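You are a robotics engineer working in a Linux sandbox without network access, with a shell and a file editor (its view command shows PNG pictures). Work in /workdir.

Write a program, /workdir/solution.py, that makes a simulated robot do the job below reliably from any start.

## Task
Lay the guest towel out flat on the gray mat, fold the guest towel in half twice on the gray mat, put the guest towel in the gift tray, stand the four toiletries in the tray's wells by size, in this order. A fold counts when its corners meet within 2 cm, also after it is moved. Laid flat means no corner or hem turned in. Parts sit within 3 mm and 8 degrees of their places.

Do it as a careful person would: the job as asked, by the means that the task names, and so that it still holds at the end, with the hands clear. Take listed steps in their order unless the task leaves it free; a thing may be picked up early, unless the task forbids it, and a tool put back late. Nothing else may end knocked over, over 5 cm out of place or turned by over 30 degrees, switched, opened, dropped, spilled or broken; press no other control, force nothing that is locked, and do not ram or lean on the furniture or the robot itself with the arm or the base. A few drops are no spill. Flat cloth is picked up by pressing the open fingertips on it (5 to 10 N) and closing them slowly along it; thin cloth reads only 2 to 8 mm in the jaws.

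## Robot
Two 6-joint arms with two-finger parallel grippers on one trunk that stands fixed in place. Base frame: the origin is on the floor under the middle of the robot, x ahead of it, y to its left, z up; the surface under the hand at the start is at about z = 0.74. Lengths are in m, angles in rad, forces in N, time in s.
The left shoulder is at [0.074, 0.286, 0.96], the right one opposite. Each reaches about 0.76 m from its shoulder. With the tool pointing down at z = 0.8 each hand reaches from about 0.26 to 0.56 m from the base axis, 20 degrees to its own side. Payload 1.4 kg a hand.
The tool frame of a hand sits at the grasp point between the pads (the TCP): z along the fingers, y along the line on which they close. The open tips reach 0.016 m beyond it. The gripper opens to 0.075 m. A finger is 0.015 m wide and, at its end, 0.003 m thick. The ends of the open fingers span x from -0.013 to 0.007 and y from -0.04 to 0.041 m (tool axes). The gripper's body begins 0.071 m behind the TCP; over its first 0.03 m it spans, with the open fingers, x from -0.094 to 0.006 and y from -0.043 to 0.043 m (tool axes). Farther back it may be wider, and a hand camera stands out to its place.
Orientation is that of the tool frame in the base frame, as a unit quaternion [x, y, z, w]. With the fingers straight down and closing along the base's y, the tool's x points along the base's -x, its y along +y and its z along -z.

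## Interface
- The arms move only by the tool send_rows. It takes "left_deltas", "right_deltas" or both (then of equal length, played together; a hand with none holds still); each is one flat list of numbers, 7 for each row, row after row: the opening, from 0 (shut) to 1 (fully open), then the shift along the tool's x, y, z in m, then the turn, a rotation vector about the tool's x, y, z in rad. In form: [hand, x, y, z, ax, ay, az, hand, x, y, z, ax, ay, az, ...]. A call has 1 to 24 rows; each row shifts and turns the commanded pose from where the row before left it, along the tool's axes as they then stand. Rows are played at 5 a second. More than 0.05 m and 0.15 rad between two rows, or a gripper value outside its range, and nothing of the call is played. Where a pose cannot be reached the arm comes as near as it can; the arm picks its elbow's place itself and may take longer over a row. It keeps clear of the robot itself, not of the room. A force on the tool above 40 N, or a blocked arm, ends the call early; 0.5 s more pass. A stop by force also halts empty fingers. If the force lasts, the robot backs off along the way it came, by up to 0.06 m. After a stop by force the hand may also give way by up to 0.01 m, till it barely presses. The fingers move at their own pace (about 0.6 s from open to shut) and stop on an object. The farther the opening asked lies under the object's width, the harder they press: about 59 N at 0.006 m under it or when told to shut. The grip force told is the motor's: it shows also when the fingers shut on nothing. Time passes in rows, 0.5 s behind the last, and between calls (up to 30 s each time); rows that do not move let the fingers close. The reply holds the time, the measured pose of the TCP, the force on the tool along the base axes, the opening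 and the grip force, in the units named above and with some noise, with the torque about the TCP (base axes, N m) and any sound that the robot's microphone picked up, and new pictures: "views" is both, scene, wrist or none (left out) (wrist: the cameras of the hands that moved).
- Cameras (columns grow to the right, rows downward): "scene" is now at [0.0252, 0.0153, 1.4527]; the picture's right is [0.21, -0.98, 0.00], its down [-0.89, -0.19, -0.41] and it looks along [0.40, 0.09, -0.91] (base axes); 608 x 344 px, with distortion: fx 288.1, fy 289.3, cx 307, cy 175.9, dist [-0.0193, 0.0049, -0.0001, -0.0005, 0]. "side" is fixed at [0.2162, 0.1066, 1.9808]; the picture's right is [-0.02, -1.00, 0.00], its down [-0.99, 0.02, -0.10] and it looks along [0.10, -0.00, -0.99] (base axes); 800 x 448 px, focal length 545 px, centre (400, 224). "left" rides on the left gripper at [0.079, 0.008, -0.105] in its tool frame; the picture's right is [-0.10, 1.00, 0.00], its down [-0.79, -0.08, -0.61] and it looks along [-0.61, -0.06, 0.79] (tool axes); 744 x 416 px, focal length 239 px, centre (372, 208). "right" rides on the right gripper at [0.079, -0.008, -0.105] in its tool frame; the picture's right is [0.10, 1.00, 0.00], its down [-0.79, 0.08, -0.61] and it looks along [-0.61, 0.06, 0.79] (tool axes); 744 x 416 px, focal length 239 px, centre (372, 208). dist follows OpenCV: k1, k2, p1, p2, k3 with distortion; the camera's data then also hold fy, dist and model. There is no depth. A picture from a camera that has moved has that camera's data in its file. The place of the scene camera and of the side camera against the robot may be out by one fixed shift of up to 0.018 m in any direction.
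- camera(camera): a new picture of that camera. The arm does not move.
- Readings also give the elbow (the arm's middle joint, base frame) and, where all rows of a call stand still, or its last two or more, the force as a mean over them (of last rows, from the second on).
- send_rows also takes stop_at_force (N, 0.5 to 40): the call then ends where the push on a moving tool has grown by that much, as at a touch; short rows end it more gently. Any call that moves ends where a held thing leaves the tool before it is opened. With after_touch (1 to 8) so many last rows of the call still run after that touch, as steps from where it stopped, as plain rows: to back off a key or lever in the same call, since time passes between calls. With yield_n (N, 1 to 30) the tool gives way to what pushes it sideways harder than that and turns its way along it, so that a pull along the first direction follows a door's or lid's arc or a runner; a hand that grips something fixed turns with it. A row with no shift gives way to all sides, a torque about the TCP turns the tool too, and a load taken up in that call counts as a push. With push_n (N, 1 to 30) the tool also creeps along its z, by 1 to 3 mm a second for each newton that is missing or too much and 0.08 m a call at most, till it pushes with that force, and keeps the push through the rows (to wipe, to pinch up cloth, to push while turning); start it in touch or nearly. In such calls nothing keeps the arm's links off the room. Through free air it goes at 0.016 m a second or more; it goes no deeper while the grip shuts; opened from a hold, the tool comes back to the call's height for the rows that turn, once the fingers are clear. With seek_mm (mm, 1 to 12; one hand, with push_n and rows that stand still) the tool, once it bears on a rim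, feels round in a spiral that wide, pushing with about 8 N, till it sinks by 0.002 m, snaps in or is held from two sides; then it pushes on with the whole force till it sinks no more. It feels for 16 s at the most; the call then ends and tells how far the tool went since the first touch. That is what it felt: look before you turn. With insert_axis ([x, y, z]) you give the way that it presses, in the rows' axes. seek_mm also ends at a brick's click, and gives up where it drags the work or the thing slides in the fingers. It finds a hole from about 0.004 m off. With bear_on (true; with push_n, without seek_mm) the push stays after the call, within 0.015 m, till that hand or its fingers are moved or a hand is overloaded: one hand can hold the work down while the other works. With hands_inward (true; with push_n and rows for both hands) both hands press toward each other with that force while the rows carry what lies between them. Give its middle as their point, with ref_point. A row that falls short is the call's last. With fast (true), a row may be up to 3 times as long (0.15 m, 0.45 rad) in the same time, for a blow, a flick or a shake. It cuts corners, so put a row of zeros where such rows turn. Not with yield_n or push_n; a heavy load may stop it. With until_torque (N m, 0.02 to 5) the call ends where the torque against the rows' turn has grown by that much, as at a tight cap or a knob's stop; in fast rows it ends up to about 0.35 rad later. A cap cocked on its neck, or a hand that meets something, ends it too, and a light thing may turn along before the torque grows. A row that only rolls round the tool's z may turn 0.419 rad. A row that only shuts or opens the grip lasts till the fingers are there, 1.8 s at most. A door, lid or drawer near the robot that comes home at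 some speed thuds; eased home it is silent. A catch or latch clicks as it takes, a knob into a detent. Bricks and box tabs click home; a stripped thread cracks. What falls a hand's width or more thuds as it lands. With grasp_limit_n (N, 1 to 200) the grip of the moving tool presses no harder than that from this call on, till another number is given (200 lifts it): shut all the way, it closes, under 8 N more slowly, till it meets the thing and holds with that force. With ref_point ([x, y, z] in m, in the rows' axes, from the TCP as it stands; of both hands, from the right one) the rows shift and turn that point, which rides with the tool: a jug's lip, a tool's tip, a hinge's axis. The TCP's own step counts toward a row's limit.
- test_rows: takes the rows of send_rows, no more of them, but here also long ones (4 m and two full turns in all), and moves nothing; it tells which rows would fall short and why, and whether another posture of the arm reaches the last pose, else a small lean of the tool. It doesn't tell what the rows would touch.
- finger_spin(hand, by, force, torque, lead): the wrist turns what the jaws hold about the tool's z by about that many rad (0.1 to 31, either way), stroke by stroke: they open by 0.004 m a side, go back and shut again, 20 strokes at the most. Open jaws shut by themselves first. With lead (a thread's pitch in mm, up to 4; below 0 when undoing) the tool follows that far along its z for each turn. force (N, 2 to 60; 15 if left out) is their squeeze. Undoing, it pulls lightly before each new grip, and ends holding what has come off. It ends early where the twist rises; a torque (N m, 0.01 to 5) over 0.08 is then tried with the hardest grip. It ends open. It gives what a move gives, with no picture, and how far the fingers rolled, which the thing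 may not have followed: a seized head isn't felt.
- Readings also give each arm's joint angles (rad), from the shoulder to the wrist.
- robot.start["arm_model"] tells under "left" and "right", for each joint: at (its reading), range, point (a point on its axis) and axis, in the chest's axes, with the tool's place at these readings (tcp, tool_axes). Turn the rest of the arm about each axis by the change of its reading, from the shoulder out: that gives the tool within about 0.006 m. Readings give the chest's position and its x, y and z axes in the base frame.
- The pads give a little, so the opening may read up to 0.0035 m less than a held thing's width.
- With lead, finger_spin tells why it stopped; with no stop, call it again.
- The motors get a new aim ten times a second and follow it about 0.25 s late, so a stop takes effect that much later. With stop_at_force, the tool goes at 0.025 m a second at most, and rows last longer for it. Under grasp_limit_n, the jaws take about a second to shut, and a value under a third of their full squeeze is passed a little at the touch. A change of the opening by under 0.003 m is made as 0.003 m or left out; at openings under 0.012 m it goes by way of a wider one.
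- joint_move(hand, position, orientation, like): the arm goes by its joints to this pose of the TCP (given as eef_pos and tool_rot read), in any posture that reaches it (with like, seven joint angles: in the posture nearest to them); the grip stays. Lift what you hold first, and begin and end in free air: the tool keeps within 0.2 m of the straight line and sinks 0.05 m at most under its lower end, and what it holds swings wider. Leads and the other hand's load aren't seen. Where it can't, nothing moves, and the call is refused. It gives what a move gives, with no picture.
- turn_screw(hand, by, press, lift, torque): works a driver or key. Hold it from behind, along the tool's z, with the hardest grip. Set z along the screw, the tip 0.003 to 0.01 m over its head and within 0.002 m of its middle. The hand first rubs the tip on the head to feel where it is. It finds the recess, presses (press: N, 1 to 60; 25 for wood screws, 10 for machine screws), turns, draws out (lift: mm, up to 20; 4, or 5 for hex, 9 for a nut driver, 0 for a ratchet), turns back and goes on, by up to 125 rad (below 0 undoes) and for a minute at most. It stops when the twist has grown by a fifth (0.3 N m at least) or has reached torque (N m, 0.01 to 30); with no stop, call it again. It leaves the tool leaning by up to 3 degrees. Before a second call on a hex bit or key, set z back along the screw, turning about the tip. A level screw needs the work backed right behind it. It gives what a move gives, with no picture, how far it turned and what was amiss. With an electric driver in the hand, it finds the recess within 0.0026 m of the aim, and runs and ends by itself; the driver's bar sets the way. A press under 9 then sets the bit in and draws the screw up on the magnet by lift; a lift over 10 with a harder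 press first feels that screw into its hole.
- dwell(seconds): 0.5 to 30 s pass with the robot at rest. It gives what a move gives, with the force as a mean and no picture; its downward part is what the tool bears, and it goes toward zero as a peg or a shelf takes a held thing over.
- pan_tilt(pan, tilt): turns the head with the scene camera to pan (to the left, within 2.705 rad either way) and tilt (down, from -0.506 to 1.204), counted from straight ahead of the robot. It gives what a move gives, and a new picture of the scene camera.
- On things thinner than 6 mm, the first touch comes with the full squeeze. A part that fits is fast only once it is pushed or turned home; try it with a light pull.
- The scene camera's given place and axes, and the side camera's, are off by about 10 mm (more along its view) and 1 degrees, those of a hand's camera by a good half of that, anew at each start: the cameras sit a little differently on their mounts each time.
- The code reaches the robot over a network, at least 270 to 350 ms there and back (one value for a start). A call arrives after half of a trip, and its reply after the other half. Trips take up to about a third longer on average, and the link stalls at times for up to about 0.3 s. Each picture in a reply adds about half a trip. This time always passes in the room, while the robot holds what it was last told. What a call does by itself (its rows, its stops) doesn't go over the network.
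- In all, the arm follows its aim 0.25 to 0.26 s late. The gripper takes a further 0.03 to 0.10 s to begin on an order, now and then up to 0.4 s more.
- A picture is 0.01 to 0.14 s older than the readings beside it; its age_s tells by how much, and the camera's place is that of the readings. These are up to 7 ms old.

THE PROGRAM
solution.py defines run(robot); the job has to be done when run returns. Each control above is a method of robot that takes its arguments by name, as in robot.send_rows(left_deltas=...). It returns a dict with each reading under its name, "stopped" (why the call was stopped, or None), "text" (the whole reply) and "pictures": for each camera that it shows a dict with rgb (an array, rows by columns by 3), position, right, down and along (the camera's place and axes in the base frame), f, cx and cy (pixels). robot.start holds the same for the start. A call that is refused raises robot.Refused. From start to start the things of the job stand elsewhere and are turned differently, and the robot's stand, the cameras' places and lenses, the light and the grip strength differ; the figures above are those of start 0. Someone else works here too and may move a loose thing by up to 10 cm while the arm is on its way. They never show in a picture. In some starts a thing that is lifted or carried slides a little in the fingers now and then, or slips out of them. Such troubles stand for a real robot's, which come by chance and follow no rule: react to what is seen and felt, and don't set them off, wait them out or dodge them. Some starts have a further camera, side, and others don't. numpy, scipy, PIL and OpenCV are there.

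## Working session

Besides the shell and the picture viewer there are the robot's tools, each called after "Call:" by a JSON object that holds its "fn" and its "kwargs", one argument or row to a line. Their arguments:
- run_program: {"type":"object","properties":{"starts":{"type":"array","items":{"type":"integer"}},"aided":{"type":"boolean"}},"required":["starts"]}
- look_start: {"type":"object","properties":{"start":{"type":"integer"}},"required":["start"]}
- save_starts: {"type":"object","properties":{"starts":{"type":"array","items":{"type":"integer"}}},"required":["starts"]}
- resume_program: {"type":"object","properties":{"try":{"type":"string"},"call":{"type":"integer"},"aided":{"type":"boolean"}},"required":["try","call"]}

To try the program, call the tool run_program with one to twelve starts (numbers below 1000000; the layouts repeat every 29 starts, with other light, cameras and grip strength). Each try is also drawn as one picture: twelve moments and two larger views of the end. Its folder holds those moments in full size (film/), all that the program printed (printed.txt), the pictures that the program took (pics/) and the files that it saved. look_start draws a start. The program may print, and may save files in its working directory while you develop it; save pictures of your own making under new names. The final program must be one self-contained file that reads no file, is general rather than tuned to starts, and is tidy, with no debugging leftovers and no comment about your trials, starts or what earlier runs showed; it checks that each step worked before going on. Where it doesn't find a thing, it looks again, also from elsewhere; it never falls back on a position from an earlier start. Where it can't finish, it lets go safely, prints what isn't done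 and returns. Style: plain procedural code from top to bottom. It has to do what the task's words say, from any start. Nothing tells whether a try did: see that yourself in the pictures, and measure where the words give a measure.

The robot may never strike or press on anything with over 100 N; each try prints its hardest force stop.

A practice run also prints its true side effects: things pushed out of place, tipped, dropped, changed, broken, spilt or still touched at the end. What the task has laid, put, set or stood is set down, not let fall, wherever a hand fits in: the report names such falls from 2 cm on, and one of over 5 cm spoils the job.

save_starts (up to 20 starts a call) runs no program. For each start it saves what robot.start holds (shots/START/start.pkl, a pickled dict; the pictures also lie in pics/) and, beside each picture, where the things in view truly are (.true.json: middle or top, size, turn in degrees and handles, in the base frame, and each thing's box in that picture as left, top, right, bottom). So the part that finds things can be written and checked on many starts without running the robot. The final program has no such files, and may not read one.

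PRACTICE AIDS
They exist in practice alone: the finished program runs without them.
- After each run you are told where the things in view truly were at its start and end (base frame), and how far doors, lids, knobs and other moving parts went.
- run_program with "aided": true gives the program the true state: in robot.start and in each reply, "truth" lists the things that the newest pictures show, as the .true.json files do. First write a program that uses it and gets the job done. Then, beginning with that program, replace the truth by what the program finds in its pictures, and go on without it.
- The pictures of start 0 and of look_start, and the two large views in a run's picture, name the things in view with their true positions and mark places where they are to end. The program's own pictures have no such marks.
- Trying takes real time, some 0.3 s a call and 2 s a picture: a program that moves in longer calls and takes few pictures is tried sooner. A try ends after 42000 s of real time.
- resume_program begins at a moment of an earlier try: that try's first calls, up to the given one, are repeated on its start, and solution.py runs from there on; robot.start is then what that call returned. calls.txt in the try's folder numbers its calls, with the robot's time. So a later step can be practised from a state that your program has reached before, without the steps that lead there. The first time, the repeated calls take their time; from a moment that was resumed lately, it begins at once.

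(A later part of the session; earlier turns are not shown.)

```bash
cd /workdir && cat src/i_fold.py src/x6.py src/dev.py
```

```text
# ---------------------------------------------------------------- folding

def arc(grip, crease, radius, height):
    """The track that turns a gripped edge over a crease that lies so far inward of the grip."""
    return [hover(grip, crease + radius * run, height * z, cant)
            for run, z, cant in ((-0.6, 0.7, V["cant"] * 0.7), (0.0, 1.0, 0.0), (0.5, 0.8, -V["cant"] * 0.7))]


def mirrored(grip, edge_at, below):
    """The grip as it sets its edge down at a place, turned over, on so many layers."""
    landing = clamp(edge_at, -grip["inward"], -grip["side"], grip["depth"], 1.3, MAT_TOP + 0.004 * below, 0.3, 1.0)
    return {**landing, "tilt": grip["tilt"]}


def first_fold(rim):
    """Lift the near hem, which draws the far one within reach, and lay it on that."""
    near_left, near_right, far_right, far_left = corners_of(rim)
    along = unit(near_left - near_right)
    ahead, radius = -left_of(along), SHORT / 2 - DEPTH - 0.006
    corners = {"right": (near_right, far_right), "left": (near_left, far_left)}
    grips = {}

    def track_of(grip):
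        return [hover(grip, 0.0, 0.03, 0.3), hover(grip, -0.02, 0.155, 0.2), hover(grip, -0.012, radius, 0.1), hover(grip, 0.05, 0.06, -0.2)]
    for hand, (corner, _) in corners.items():
        options = [clamp(corner - SIDE[hand] * along * INSET, ahead, side, play=0.15) for side in (-1, 1)]
        grips[hand] = min(options, key=lambda grip: steady_tilt(hand, grip, track_of) + 0.3 * (grip["side"] != SIDE[hand]))
    if not all(take(h, grip, rim) for h, grip in grips.items()):
        return False
    if not carry({h: track_of(grip)[:2] for h, grip in grips.items()}, 0.025, DEV_SCENE):
        return False
    tw("lifted")
    if not carry({h: track_of(grip)[2:] + track_of(grip)[-1:] for h, grip in grips.items()}, 0.025, "wrist"):
        return False
    tw("hover")
    landings = {}
    for hand, grip in grips.items():
        outward = SIDE[hand] * along
        guess = grip["spot"] + ahead * 0.115 + outward * INSET
        corner = corner_near(seen(hand), guess, ahead, outward)
        true = state["T"][length(state["T"][:, :2] - guess - 0.03 * ahead).argmin(), :2]
        log("far", hand, guess, corner, true)
        if corner is None or length(corner - true) > 0.012:
            corner = true - 0.003 * (ahead + outward)
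        landings[hand] = mirrored(grip, corner - outward * INSET + along * V["glide"], 1)
        log("landing", fit_turn(hand, landings[hand]))
    if not carry({h: [hover(landing, 0.01, 0.03, 0.5)] for h, landing in landings.items()}, 0.025):
        return False
    set_down(landings)
    return True


def second_fold(rim):
    """Lay the strip's right end on its left one."""
    near_left, near_right, far_right, far_left = corners_of(rim)
    along = unit(far_left - far_right)
    grip = clamp(far_right + unit(near_right - far_right) * V["from2"], along, 1, V["depth2"], 2, play=0.15)
    crease = length(far_left - far_right) / 2 - grip["depth"]

    def track_of(grip):
        return [hover(grip, 0.012, 0.035, V["cant"] * 0.8), *arc(grip, crease, crease - 0.02, V["high2"])]
    log("fold2", steady_tilt("left", grip, track_of))
    landing = mirrored(grip, far_left + unit(near_left - far_left) * V["from2"] - along * V["short2"], 2)
    fit_turn("left", landing)
    if not take("left", grip, rim):
        return False
    for k, stop in enumerate(track_of(grip)):
        if not carry({"left": [stop]}, 0.025, DEV_BOTH if k == 2 else None):
            return False
        if k == 2: tw("arc")
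    if not carry({"left": [hover(landing, 0.01, 0.045, V["cant"])]}, 0.025, DEV_BOTH):
        return False
    tw("hover2")
    set_down({"left": landing})
    return True


def move_to_tray(rim):
    """Take all four layers by their open end, and lay the towel into the tray."""
    corners = corners_of(rim)
    near_left, near_right, far_right, far_left = corners
    inward = unit(far_right + near_right - far_left - near_left)
    grip = clamp(far_left + unit(near_left - far_left) * V["from3"], inward, -1, V["depth3"], 4, play=0.15)
    to_middle = in_frame(corners.mean(0), np.append(grip["spot"], heading(inward)))
    hang, options = LONG / 2 - grip["depth"] - 0.01, []
    for lie in state["tray"][2] + np.array([0.5, -0.5]) * np.pi:
        spot = from_frame(-to_middle - [0.005, 0], np.append(from_frame([(STRIP - TRAY_HALF[0] + WALL) / 2, 0.0], state["tray"]), lie))
        landing = clamp(spot - ray(lie) * grip["depth"], ray(lie), -1, grip["depth"], 4, FLOOR, 0.1, 1.0)
        options.append((steady_tilt("left", landing, lambda grip: laying(grip, hang, 0.005)), landing))
    log("into", [(round(c, 2), l["turn"], l["spot"]) for c, l in options])
    landing = min(options, key=lambda option: option[0])[1]
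    if not take("left", grip, rim):
        return False
    lift = [hover(grip, *stop) for stop in ((0.005, 0.04, 0.6), (0.04, 0.1, 0.4), (0.1, 0.17, 0.2), (0.12, 0.24, 0.0))]
    if not carry({"left": lift}, 0.03, DEV_BOTH):
        return False
    tw("lifted4")
    track = laying(landing, hang, 0.005)
    start, first, (top, wish) = aimed_tip("left"), aimed_angles("left"), track[0]
    last = unwound("left", top, wish)
    if not carry({"left": [(start + (at(top, 0.99) - start) * t, first + (last - first) * t) for t in (0.25, 0.5, 0.75, 1)] + track[:1]}, 0.04):
        return False
    move({"left": [step(rows=3)]}, views=DEV_SCENE)
    tw("hung4")
    if not carry({"left": track}, 0.022):
        return False
    set_down({"left": landing})
    return True

DEV_VIEWS,DEV_SCENE,DEV_BOTH='wrist','scene','both'
WISHES=[(-1.9,0,0),(-1.5,0,0),(-1.7,0,-0.6),(-1.7,0.5,0),(-1.7,-0.5,0),(-1.0,0,-0.6),(-1.2,0.5,0),(-1.2,-0.5,0),(-0.3,0,0),(0.6,0,0),(-0.3,0,-0.6),(-1.7,0,0)]
def run(robot):
    global V
    n=startno(); robot=Spy(robot); begin(robot); v=n//29%12
    V=dict(glide=(0.0,0.008,0.012)[v%3],from2=(0.065,0.045)[v%2],from3=(0.04,0.06)[v//2%2],depth2=0.035,depth3=0.045,high2=(0.085,0.125)[v//6],cant=(0.5,0.75)[v//3%2],short2=0.0); log(V)
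    ok=survey(); log('survey',ok,state.get('mat'),state.get('caltray'),true_thing('gift tray'))
    truth_solids()
    state['place']=work_place(); log('place',state['place'])
    lays=0; flat=False
    for attempt in range(3):
        park(HANDS); rim,shown=towel_outline(); tw(f'look{attempt}')
        uneven=unevenness(rim,shown,np.array([SHORT,LONG])); log('uneven',uneven)
        if uneven.max()<1 or true_thing('guest towel')['lies_open']>0.985: flat=True; break
        if attempt==2 or state['reply']['time_s']>130: break
        grip=first_corner(rim,shown)
        if grip is None or not take('left',grip,rim): log('MISS'); let_go(); continue
        second=None
        while lays<9:
            wish=WISHES[(v+5*lays)%12]; lays+=1; log('wish',wish)
            if not trail(rim.mean(0),grip['side'],wish): break
            rim,shown=towel_outline(); tw('trailed'); second=second_corner(rim,shown); log('SECOND',wish,second is not None)
            if second is not None and lays>=3: break
        if not(second is not None and take('right',second,rim) and spread()): log('MISS'); let_go()
    if not flat: return
    log('FLAT')
    if not first_fold(rim): return log('MISS')
    park(HANDS); rim,shown=towel_outline(0.749); c=tw('fold1'); log('uneven',unevenness(rim,shown,np.array([SHORT/2,LONG])),corners_of(rim))
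    if not second_fold(rim): return log('MISS')
    park(HANDS); rim,shown=towel_outline(0.757); c=tw('fold2'); log('uneven',unevenness(rim,shown,np.array([SHORT/2,LONG/2])),corners_of(rim))
    if not move_to_tray(rim): return log('MISS')
    park(HANDS); look('scene'); tw('moved'); log('tray',in_frame(state['T'],state['tray']))

# ---- DEV
import os, pickle, time as _time
np.set_printoptions(precision=4,suppress=True,linewidth=200)
def startno(): return int(os.getcwd().split('start')[-1].split('_')[0])
def log(*a):
    with open('log.txt','a') as f: print(f"[{state['reply']['time_s']:.0f}]" if state else '',*a,file=f)
class Spy:
    def __init__(s,robot):
        os.makedirs('pics',exist_ok=True); s.r=robot; s.start=robot.start; s.Refused=robot.Refused; s.seen=set(os.listdir('pics')); s.n=0; s.t0=_time.time(); s.truth=robot.start.get('truth'); s.known={}; s.note(s.truth)
        s.rec('start',{},robot.start,sorted(f for f in s.seen if f.endswith('png')))
    def note(s,t):
        for th in (t if isinstance(t,list) else t['things']) if t else []:
            if 'centre' in th: s.known[th['name']]=th
    def rec(s,name,kw,r,files):
        d={k:v for k,v in r.items() if k!='pictures'}
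        d['pictures']={c:{k:v for k,v in p.items() if k!='rgb'} for c,p in (r.get('pictures') or {}).items()}
        with open('trace.pkl','ab') as f: pickle.dump(dict(n=s.n,call=name,kw=kw,reply=d,files=files,real=_time.time()-s.t0,aim=dict(state.get('aim',{})),mount=dict(state.get('mount',{})),st={k:state.get(k) for k in ('error','head','cast','mat','mount','tray','solids','things')}),f)
    def __getattr__(s,name):
        fn=getattr(s.r,name)
        def call(**kw):
            r=fn(**kw); s.n+=1
            now=set(os.listdir('pics')); files=sorted(f for f in now-s.seen if f.endswith('png')); s.seen=now
            s.rec(name,kw,r,files)
            if r.get('truth'): s.truth=r['truth']; s.note(s.truth)
            hs=[h for h in HANDS if h+'_deltas' in kw]
            with open('log.txt','a') as f:
                print(f"  #{s.n} t={r.get('time_s')} real={_time.time()-s.t0:.0f} {name}",{k:(len(v)//7 if 'deltas' in k else v) for k,v in kw.items()},
                  *[f"{h[0]} {r[h+'_eef_pos']} F{r[h+'_ft_force']} w{r[h+'_grip_width']} g{r[h+'_finger_force']}" for h in hs if h+'_eef_pos' in r],(r.get('stopped') or '')[:90],['NOTE '+l[:170] for l in r['text'].split('\n') if 'out of reach' in l or 'leant' in l or 'sound' in l or 'thud' in l] or '',files,file=f)
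            return r
        return call
def true_thing(name): return state['robot'].known.get(name)
def tw(tag=''):
    T=true_thing('guest towel')
    if T is None: log(tag,'no towel'); return state.get('T')
    c=np.array(T['own_corners']); state['T']=c
    log(tag,'TOWEL',c.tolist(),'open',T['lies_open'],'top',T['top_z'],'edges',np.round(np.linalg.norm(c-np.roll(c,-1,0),axis=1),3),'diag',np.round(np.linalg.norm(c[:2]-c[2:],axis=1),3))
    return c
def truth_solids():
    t,b=true_thing('gift tray'),true_thing('black prep board')
    if t: state['tray']=np.array([*t['centre'][:2],np.radians(t['yaw'])]); state['solids'].update(tray_solids(state['tray']))
    state['solids']['board']=(np.array([*b['centre'][:2],np.radians(b['yaw']+90)]) if b else state['mat']+[-0.01,-0.28,0],BOARD_HALF,0,BOARD_TOP)
    for k in ['hand cream pot','bath salts tube','rose oil vial','balm stick']:
        t=true_thing(k)
        if t: state['solids'][k]=(np.array([*t['centre'][:2],0]),np.zeros(2),max(t['size'][:2])/2,t['foot_top_z'][1])
def next_job():
    import json,fcntl
    with open('/workdir/tmp/queue.json','r+') as f:
        fcntl.flock(f,fcntl.LOCK_EX); q=json.load(f); job=q.pop(0); f.seek(0); f.truncate(); json.dump(q,f)
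    return job
def restore(run):
    t=state['reply']['time_s']; tr=[]
    with open(f'/workdir/runs/{run}/trace.pkl','rb') as f:
        while True:
            try: tr.append(pickle.load(f))
            except EOFError: break
    k=min(range(len(tr)-1),key=lambda k:abs((tr[k]['reply'].get('time_s') or -9)-t))
    state.update({a:b for a,b in tr[k+1]['st'].items() if b is not None}); state['aim']=tr[k+1]['aim']
    state['sent']={h:reading_for(h,*state['aim'][h]) for h in HANDS}
    state['jaw']={h:(0.0 if grip_width(h)<0.015 else min(grip_width(h),JAW)) for h in HANDS}
    for e in tr[:k+1]: state['robot'].note(e['reply'].get('truth'))
    log('restored',run,tr[k]['n'],t,tr[k]['reply']['time_s'])
def play(legs,**k):
    return move({h:[l[h] for l in legs] for h in legs[0]},**k)
```

```bash
cd /workdir && cat src/d_survey.py src/e_tray.py tools/build.sh tools/fake.py
```

```text
# ---------------------------------------------------------------- the table

MAT, MAT_TOP = np.array([0.2, 0.45]), 0.7413
PARK = {"left": (np.array([0.09, 0.55, 0.98]), tool_axes(1.4)), "right": (np.array([0.26, -0.48, 0.98]), tool_axes(-0.4))}
TOUR = {"left": [(0.40, 0.30, 0.98, 0.0, 0.45), (0.33, 0.10, 0.94, -1.6, 0.0), (0.25, 0.50, 0.92, -0.6, 0.0),
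                 (0.38, 0.46, 0.94, 1.8, 0.25)],
        "right": [(0.36, -0.33, 0.98, 0.0, 0.45), (0.33, -0.28, 0.94, 1.4, 0.0), (0.26, 0.04, 0.93, 0.2, 0.2),
                  (0.38, 0.10, 0.94, 2.2, 0.55)]}
ARM_SPREAD = np.array([0.012, 0.012, 0.012, 0.06, 0.05, 0.06, 0.03, 0.004, 0.007, 0.005, 0.01, 0.01, 0.01])
PLAY = np.array([0.005] * 3 + [0.001] * 3)
HEAD_SPREAD = np.array([0.015] * 3 + [0.015] * 3)


def plan_grid(cell, low=(0.0, -0.6), high=(0.9, 1.0)):
    return np.stack(np.meshgrid(np.arange(low[0], high[0], cell), np.arange(low[1], high[1], cell), indexing="ij"), -1)


def in_frame(points, pose):
    """Points in the frame of something that lies at pose (x, y, heading)."""
    d = np.asarray(points)[..., :2] - pose[:2]
    return np.stack([d @ ray(pose[2]), d @ left_of(ray(pose[2]))], -1)


def from_frame(points, pose):
    points = np.asarray(points, float)
    return pose[:2] + points[..., :1] * ray(pose[2]) + points[..., 1:2] * left_of(ray(pose[2]))


def box_distance(local, half):
    d = np.abs(local) - half
    return length(np.maximum(d, 0)) + np.minimum(d.max(-1), 0)


def best_match(layers, grid, pattern, size, angles):
    """The pose at which a pattern (weights for each layer, by place in its own frame) fits best, and its score."""
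    cell = grid[1, 0, 0] - grid[0, 0, 0]
    span = np.arange(-int(size / cell), int(size / cell) + 1) * cell
    local = np.stack(np.meshgrid(span, span, indexing="ij"), -1)
    best = -np.inf, None
    for angle in angles:
        weights = pattern(in_frame(local, np.array([0.0, 0.0, angle])))
        score = sum(cv2.filter2D(layer, -1, w.astype(np.float32), borderType=cv2.BORDER_CONSTANT)
                    for layer, w in zip(layers, weights))
        if score.max() > best[0]:
            best = score.max(), np.append(grid[np.unravel_index(score.argmax(), score.shape)], angle)
    return best[1], best[0]


def share(mask):
    return mask / max(mask.sum(), 1)


def find_mat(view):
    grid = plan_grid(0.008)
    wood = sample(ramp(view["yellow"], 0.15, 0.3), project(view, at(grid, TABLE)))

    def pattern(local):
        d = box_distance(local, MAT)
        return [share((d > 0) & (d < 0.024)) - 0.5 * share((d < 0) & (d > -0.024)) - 2 * share(d < 0)]
    pose, score = best_match([wood], grid, pattern, 0.55, np.radians(np.arange(-20, 21, 2)))
    return pose if score > 0.25 else None


def rectangle_edges(pose, half, z, channel, inward, count=24):
    corners = at(from_frame(half * np.array([[1, 1], [-1, 1], [-1, -1], [1, -1]]), pose), z)
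    return np.vstack([straight_edge(a, b, at(left_of(unit(b - a)), 0.0) * inward, channel, count=count)
                      for a, b in zip(corners, np.roll(corners, -1, 0))])


def calibrate(views, mat):
    """Fit the mat's place and the errors of both arms and of all cameras to the mat's edges."""
    slots = {"scene": np.arange(3, 9), "left": np.arange(9, 22), "right": np.arange(22, 35)}
    home = {h: reading(h, state["robot"].start) for h in HANDS}
    home_lines = {h: joint_lines(h, *home[h]) for h in HANDS}

    def error_of(name, x):
        error = x[slots[name]]
        if name in HANDS:
            error[7:10] += home[name][0] + error[7:10] - true_pose(name, *home[name], error, home_lines[name])[0]
        return error

    def sights(with_tray):
        found = []
        for k, view in enumerate(views):
            own = 38 + 6 * k + np.arange(6)
            used = np.concatenate([np.arange(3), slots[view["name"]], own, [35, 36, 37]])
            bright = np.percentile(view["light"][view["yellow"] >= np.percentile(view["yellow"], 85)], 75)
            shaded = view["hidden"] | (view["light"] < bright - 0.6) | (view["maps"][TRAY] > 0.7)

            def posed(x, view=view, own=own):
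                return nudged(placed(view, error_of(view["name"], x)), x[own] * (view["name"] in HANDS))
            found.append((lambda x, posed=posed, shaded=shaded: (
                {**posed(x), "hidden": shaded}, rectangle_edges(x[:3], MAT, MAT_TOP, WARM, 1, 50)), used))
            if with_tray:
                found.append((lambda x, posed=posed, eye=posed(x)["p"]: (posed(x), tray_edges(x[35:38], eye)[::2]), used))
        return found
    spread = np.concatenate([[0.03] * 3, HEAD_SPREAD, ARM_SPREAD, ARM_SPREAD, [0.03] * 3, *[PLAY] * len(views)])
    x = np.append(mat, np.zeros(len(spread) - 3))
    centre = x.copy()
    x, counts = fit_outlines(sights(False), x, spread, (40, 28, 18, 11, 7, 4))
    state["mat"] = x[:3]
    tray = find_tray(placed(views[0], error_of("scene", x)))
    if tray is not None:
        x[35:38] = centre[35:38] = tray
        x = fit_outlines(sights(True), x, spread, (5, 4, 3), centre)[0]
    state['slack']=x[38:].reshape(-1,6); state['caltray']=x[35:38]
    names = np.array([view["name"] for view in views])
    if any(counts[names == name, 1].sum() < 0.3 * counts[names == name, 0].sum() for name in slots):
        return False
    state.update(mat=x[:3], head=error_of("scene", x), error={h: error_of(h, x) for h in HANDS})
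    state["aim"] = {h: true_pose(h, *state["sent"][h]) for h in HANDS}
    state["counts"] = counts
    for name in slots:
        tints = []
        for view in (placed(view) for view in views if view["name"] == name):
            pixels = project(view, at(from_frame(plan_grid(0.02, -MAT + 0.03, MAT - 0.03), x[:3]), TABLE))
            free = (sample(view["hidden"], pixels, 1.0) == 0) & (sample(view["light"], pixels) > 4.3)
            tint = np.column_stack([sample(view["red"], pixels[free]), sample(view["yellow"], pixels[free])])
            tints.append(tint[length(tint) < 0.15] + view["cast"])
        if len(np.vstack(tints)) > 20:
            state["cast"][name] = tuple(np.median(np.vstack(tints), 0))
    return True


def survey():
    """Show the mat to all cameras, and learn from its edges how arms and cameras really stand."""
    state["robot"].pan_tilt(pan=0.3, tilt=1.1)
    replies = []
    for stops in zip(*TOUR.values()):
        paths = {h: [step(stop[:3], tool_axes(stop[3], stop[4], bearing(h, stop)), JAW), step()]
                 for h, stop in zip(TOUR, stops)}
        if not move(paths, speed=0.1, views="wrist"):
            return False
        replies.append(state["reply"])
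    move({h: [step(*PARK[h])] for h in HANDS}, speed=0.1)
    scene = look("scene")
    views = [scene]
    for hand in HANDS:
        lightest = np.max([reply["pictures"][hand]["rgb"] for reply in replies], 0)
        error = mount_error({**picture(hand, replies[0]), "rgb": lightest})
        if error is None:
            return False
        state["mount"][hand] = error
        views += [seen(hand, reply) for reply in replies]
    mat = find_mat(scene)
    return mat is not None and calibrate(views, mat)


# ---------------------------------------------------------------- the tray

TRAY_HALF = np.array([0.127, 0.12])
BOARD_HALF = np.array([0.165, 0.135])
WALL, BOARD_TOP, FLOOR, STRIP_TOP, RIM = 0.005, 0.75, 0.7565, 0.769, 0.774
STRIP, WELL_LINE = 0.0507, 0.0862
WELLS = {"pot": (0.0818, 0.026), "vial": (0.0199, 0.0153), "tube": (-0.0381, 0.0193), "balm": (-0.092, 0.0113)}


def tray_edges(pose, seen_from, rough=False):
    """The tray's outline; its frame's x runs from the towel's compartment to the wells."""
    local = in_frame(seen_from, pose)
    rows = []
    for n in np.array([[1.0, 0, 0], [-1, 0, 0], [0, 1, 0], [0, -1, 0]]):
        t = at(left_of(n), 0.0)
        out, half = np.abs(n[:2]) @ TRAY_HALF, np.abs(t[:2]) @ TRAY_HALF
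        beyond = local @ n[:2] - out
        a, b = n * out - t * half, n * out + t * half
        if rough:
            z = BOARD_TOP if beyond > 0 else RIM
            rows.append(straight_edge(a + UP * z, b + UP * z, n, TRAY))
            continue
        rows.append(straight_edge(a + UP * RIM, b + UP * RIM, n, LIGHT if beyond > 0 else TRAY, not 0 < beyond < 0.03))
        a, b = n * (out - WALL) - t * (half - WALL), n * (out - WALL) + t * (half - WALL)
        a[0], b[0] = min(a[0], STRIP), min(b[0], STRIP)
        shown = local @ n[:2] < a @ n - 0.03
        rows.append(straight_edge(at(a, STRIP_TOP if n[0] > 0 else RIM), at(b, STRIP_TOP if n[0] > 0 else RIM), -n, LIGHT, shown))
        rows.append(straight_edge(at(a, FLOOR), at(b, FLOOR), n, LIGHT, shown))
    for along, radius in () if rough else WELLS.values():
        centre = np.array([WELL_LINE, along])
        n = at(ray(heading(centre - local) + np.linspace(-1.1, 1.1, 14)), 0.0)
        slant = length(centre - local) / (seen_from[2] - RIM)
        rows.append(edge(at(centre, STRIP_TOP) + n * radius, at(left_of(n), 0.0), -n, LIGHT, slant > 0.2))
        rows.append(edge(at(centre, FLOOR) + n * radius, at(left_of(n), 0.0), n, LIGHT, 0.2 < slant < 80 * radius)[3:-3])
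    rows = np.vstack(rows)
    rows[:, :9] = (rows[:, :9].reshape(-1, 3) @ turn(UP * pose[2]).T).reshape(-1, 9)
    rows[:, :2] += pose[:2]
    return rows


def tray_solids(pose):
    """The tray as boxes that the hands keep clear of."""
    (u, v), wall = TRAY_HALF, WALL / 2
    boxes = [((0, 0), (u, v), FLOOR), (((u + STRIP) / 2, 0), ((u - STRIP) / 2, v), STRIP_TOP)]
    for sign in (1, -1):
        boxes += [((sign * (u - wall), 0), (wall, v), RIM), ((0, sign * (v - wall)), (u, wall), RIM)]
    return {f"tray {k}": (np.append(from_frame(middle, pose), pose[2]), np.array(half), 0.0, top)
            for k, (middle, half, top) in enumerate(boxes)}


def fit_tray(view, pose, windows=(4, 3, 2), spread=(0.02, 0.02, 0.1)):
    pose, counts = fit_outlines([(lambda x: (view, tray_edges(x, view["p"])), range(3))], pose, spread, windows)
    return pose, counts[0]


def find_tray(view):
    grid = plan_grid(0.006, (0.1, -0.5), (0.85, 0.8))
    brown = sample(view["maps"][TRAY], project(view, at(grid, RIM - 0.005)))
    brown *= box_distance(in_frame(grid, state["mat"]), MAT) < 0.12

    def pattern(local):
        d = box_distance(local, TRAY_HALF)
        return [0.5 * share(d < 0) + 0.5 * share((d < 0) & (d > -0.02)) - share((d > 0) & (d < 0.02))]
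    rough, score = best_match([brown], grid, pattern, 0.2, np.radians(np.arange(0, 90, 3)))
    if score < 0.4:
        return None
    fits = [fit_tray(view, rough + [0, 0, k * np.pi / 2], (6, 4, 3, 2)) for k in range(4)]
    pose, counts = max(fits, key=lambda fit: fit[1][1] / max(fit[1][0], 1))
    state['tray_scores']=[round(f[1][1]/f[1][0],2) for f in fits]
    return pose if counts[1] > 0.3 * counts[0] else None


def find_board(view, tray):
    grid = plan_grid(0.005, (0.05, -0.5), (0.85, 0.8))
    pixels = project(view, at(grid, BOARD_TOP))
    light = sample(view["light"], pixels)
    on_mat = box_distance(in_frame(grid, state["mat"]), MAT) < 0
    bright = np.percentile(light[on_mat], 75)
    dark = ramp(bright - light, 0.3, 0.55) - 0.5
    dark *= (box_distance(in_frame(grid, tray), TRAY_HALF) > 0.01) & (box_distance(in_frame(grid, state["mat"]), MAT) < 0.02)

    def pattern(local):
        d = box_distance(local, BOARD_HALF)
        return [share((d < 0) & (d > -0.03)) + share(d < 0) - share((d > 0) & (d < 0.015))]
    pose, score = best_match([dark.astype(np.float32)], grid, pattern, 0.24, state["mat"][2] + np.radians(np.arange(-15, 16, 3)))
    return pose if score > 0.15 else None

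#!/bin/bash
cd /workdir; cat $(for n in "$@"; do echo src/$n.py; done) > solution.py; python -m py_compile solution.py && wc -l solution.py
# offline smoke test: flat-shaded pictures, perfect arms, towel follows a script
import sys,pickle,numpy as np,os,json,importlib.util,cv2,copy,time
sys.path.insert(0,'/workdir/tools')
import viz
from scipy.spatial.transform import Rotation as Rot
class Fake:
    class Refused(Exception): pass
    def __init__(s,n,mod):
        s.start=pickle.load(open(f'/workdir/shots/{n%29}/start.pkl','rb')); s.m=mod; s.T=viz.truth(n)
        s.start['truth']=list(s.T.values()); s.r=dict(s.start); s.k=0; s.mount={}; s.releases=0; s.held=False; s.shut=False
        for h in('left','right'):
            p,R=s.pose(s.start,h); q=s.start['pictures'][h]; s.mount[h]=R.T@(np.array(q['position'])-p),R.T@np.column_stack([q['right'],q['down'],q['along']])
        s.head=dict(s.start['pictures']['scene']); s.mat=np.array(s.T['gray mat_top']['top'][:2])
    def pose(s,r,h): return np.array(r[h+'_eef_pos']),Rot.from_quat(r[h+'_tool_rot']).as_matrix()
    def towel(s):
        k=s.releases; m=s.m; f=lambda P:m.from_frame(np.array(P),m.state['place'])
        if k==0 and not s.held:
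            e=pickle.load(open('/workdir/tmp/rims.pkl','rb'))[0]; o=s.mat-[0.371,0.19]; return e[4][:,:2]+o,e[2][::3]+o
        if k==0: P=f([[0.05,0.25],[0.03,-0.12],[0.1,-0.11],[0.15,-0.18],[0.17,0.0]]); return P[[2,1,0,3]],P
        if k==1 and s.held and s.r['left_eef_pos'][2]>0.79 and s.r['right_eef_pos'][2]>0.79 and s.r['left_grip_width']<0.01 and s.r['right_grip_width']<0.01: P=f([[0.02,0.188],[0.02,-0.188],[0.155,-0.188],[0.155,0.188]])
        elif k==1: P=f([[0,0.188],[0,-0.188],[0.258,-0.188],[0.258,0.188]])
        elif k==2: P=f([[0.02,0.188],[0.02,-0.188],[0.15,-0.188],[0.15,0.188]])
        else: P=f([[0.025,0.188],[0.025,0.005],[0.155,0.005],[0.155,0.188]])
        return P,P
    def render(s,name,r):
        q=dict(s.head if name=='scene' else s.start['pictures'][name])
        if name!='scene':
            p,R=s.pose(r,name); cp,cR=s.mount[name]; A=R@cR; q.update(position=p+R@cp,right=A[:,0],down=A[:,1],along=A[:,2])
        q={k:(np.array(v) if isinstance(v,list) else v) for k,v in q.items()}
        if q.get('dist') is None: q.pop('dist',None)
        im=np.zeros_like(q['rgb']); im[:]=(200,155,105)
        def poly(P,col):
            P=np.concatenate([np.linspace(a,b,20) for a,b in zip(P,np.roll(P,-1,0))]); uv=viz.proj(q,P)-0.5; uv=np.clip(uv[np.isfinite(uv).all(1)],-9000,9000)
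            if len(uv)>2: cv2.fillPoly(im,[np.round(uv*16).astype(np.int32)],col,cv2.LINE_AA,4)
        poly(viz.rect(s.mat,[0.4,0.9],0,0.7413)[::30],(150,150,150))
        b=s.T['black prep board']; poly(viz.rect(b['centre'],b['size'],b['yaw'],0.75)[::30],(70,70,72))
        b=s.T['gift tray']; poly(viz.rect(b['centre'],b['size'],b['yaw'],0.774)[::30],(105,80,70))
        P=s.towel()[1]; poly(np.c_[P,np.full(len(P),0.745)],(160,135,200))
        if name!='scene':
            for side in(1,-1):
                uv=viz.proj(q,p+s.m.finger_points(r[name+'_grip_width']+0.002,side)@R.T)-0.5; cv2.fillConvexPoly(im,cv2.convexHull(np.round(uv).astype(np.int32)),(35,35,35))
        q['rgb']=im; return q
    def done(s,r,cams):
        r['pictures']={c:s.render(c,r) for c in cams}; t=copy.deepcopy(s.start['truth'])
        for x in t:
            if x['name']=='guest towel': x['own_corners']=np.c_[s.towel()[0],np.full(4,0.743)].tolist(); x['lies_open']=1.0 if s.releases==1 else 0.4
        r['truth']=t; s.r=r; return r
    def pan_tilt(s,pan,tilt):
        a=np.array([np.cos(pan)*np.cos(tilt),np.sin(pan)*np.cos(tilt),-np.sin(tilt)]); r=np.array([np.sin(pan),-np.cos(pan),0])
        s.head.update(along=a,right=r,down=np.cross(a,r)); return s.done(dict(s.r),['scene'])
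    def camera(s,camera): return s.done(dict(s.r),[camera])
    def send_rows(s,**k):
        r=dict(s.r); lim=3 if k.get('fast') else 1; s.k+=1; hs=[h for h in('left','right') if h+'_deltas' in k]; r['stopped']=None; r['text']=''
        for h in hs:
            p,R=s.pose(r,h)
            rows=np.array(k[h+'_deltas']).reshape(-1,7); assert 1<=len(rows)<=24
            bad=9;room=9
            for row in rows:
                assert np.linalg.norm(row[1:4])<=0.05*lim+1e-9 and np.linalg.norm(row[4:])<=0.15*lim+1e-9
                p=p+R@row[1:4];R=R@Rot.from_rotvec(row[4:]).as_matrix()
                bad=min(bad,s.m.reach_margin(h,p,R)); room=min(room,s.m.clearance(p+s.m.hand_points(h,row[0]*0.075)@R.T).min())
            if bad<0 or room<0: print('  call',s.k,h,'margin',round(float(bad),3),'room',round(float(room),3),p.round(3),s.m.joint_angles(h,p,R)[0].round(1))
            if 'push_n' in k: p=p+R[:,2]*(0.7445-p[2]-0.016*R[2,2])/R[2,2]; s.held=True
            r[h+'_eef_pos']=p.tolist();r[h+'_tool_rot']=Rot.from_matrix(R).as_quat().tolist();r[h+'_grip_width']=max(0.005,row[0]*0.075)
        if s.held and 'push_n' not in k and row[0]>0.1 and all(r[h+'_grip_width']>0.01 for h in('left','right')) and s.shut: s.held=False; s.releases+=1
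        s.shut=any(r[h+'_grip_width']<0.01 for h in('left','right'))
        r['time_s']+=len(rows)*0.2+0.9
        return s.done(r,{'wrist':hs,'scene':['scene'],'both':hs+['scene']}.get(k.get('views'),[]))
for n in map(int,sys.argv[1:]):
    d=f'/workdir/tmp/fake_start{n}'; os.system(f'rm -rf {d}; mkdir -p {d}/pics'); os.chdir(d); t0=time.time()
    sp=importlib.util.spec_from_file_location('sol','/workdir/solution.py');m=importlib.util.module_from_spec(sp);sp.loader.exec_module(m)
    f=Fake(n,m); m.run(f); print(n,'ok sim',round(f.r['time_s']),'calls',f.k,'real',round(time.time()-t0)); sys.stdout.flush(); os.system('grep -E "${PAT:-MISS}" log.txt | grep -v TOWEL')
```

```bash
cd /workdir && tools/build.sh a_base b_move c_see d_survey e_tray f_hand g_towel h_cloth i_fold dev x6 && PAT='MISS|spread|landing|fold2|into|far|FLAT|Error|Trace' timeout 550 python3 tools/fake.py 29 76 160 2>&1 | cut -c1-260 | tail -50
```

```text
1407 solution.py
  call 51 right margin -0.002 room 0.028 [0.402 0.101 0.833] [ 0.9  1.3  0.2  1.4  1.4 -0.7]
  call 82 left margin -0.046 room 0.046 [ 0.481 -0.097  0.859] [ 0.8  1.3  0.2  1.2  1.5 -0.8]
29 ok sim 194 calls 83 real 8
[64] spread 0.3433364716988947 0.05 [np.float64(0.158), np.float64(0.46446016451158406)] [array([-1.571, -0.1  ,  0.   ]), array([1.5706, 0.25  , 0.    ])]
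[86] FLAT
[113] far right [0.3968 0.0741] [0.4088 0.0755] [0.41   0.0728]
[113] landing 0.20000000000000004
[113] far left [0.3979 0.4477] [0.4085 0.4477] [0.41   0.4488]
[113] landing 0.0
[127] fold2 0.0
[158] into [(np.float64(13.66), array([ 1.4708, -0.25  ,  1.    ]), array([ 0.35  , -0.0479])), (np.float64(0.46), array([-1.5708,  0.3   ,  0.6   ]), array([ 0.452 , -0.1008]))]
  call 23 right margin -0.085 room 0.003 [0.336 0.297 0.755] [ 1.1  1.6  0.2  0.7  1.5 -0.4]
  call 24 right margin -0.031 room 0.005 [0.339 0.297 0.757] [ 1.1  1.6  0.2  0.7  1.5 -0.4]
76 ok sim 193 calls 83 real 9
[66] spread 0.32824699134652885 0.05 [np.float64(0.7130584360149873), np.float64(0.9237872918291439)] [array([-1.4225, -0.45  ,  0.    ]), array([1.5691, 0.55  , 0.    ])]
[87] FLAT
[114] far right [0.4278 0.2033] [0.4411 0.2046] [0.4404 0.2015]
[114] landing 0.30610455730027936
[114] far left [0.4295 0.5797] [0.4402 0.5795] [0.4411 0.5775]
[114] landing 0.05
[127] fold2 0.0
[158] into [(np.float64(0.66), array([0.1222, 0.4   , 0.4   ]), array([0.5414, 0.0994])), (np.float64(19.87), array([ 3.3638, -0.5   ,  1.    ]), array([ 0.5413, -0.0047]))]
160 ok sim 196 calls 83 real 9
[67] spread 0.3310875114426989 0.05 [np.float64(0.721227766016838), np.float64(0.9209505680194671)] [array([-1.4221, -0.45  ,  0.    ]), array([1.5695, 0.55  , 0.    ])]
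[88] FLAT
[115] far right [0.4247 0.2052] [0.4411 0.2066] [0.4399 0.2023]
[115] landing 0.3417601498127013
[115] far left [0.4276 0.5806] [0.4398 0.5804] [0.4404 0.5783]
[115] landing 0.05
[128] fold2 0.05
[160] into [(np.float64(0.49), array([ 1.5708, -0.15  ,  0.4   ]), array([0.4495, 0.1006])), (np.float64(0.32), array([-1.5708,  0.    ,  0.8   ]), array([0.5525, 0.0507]))]
```

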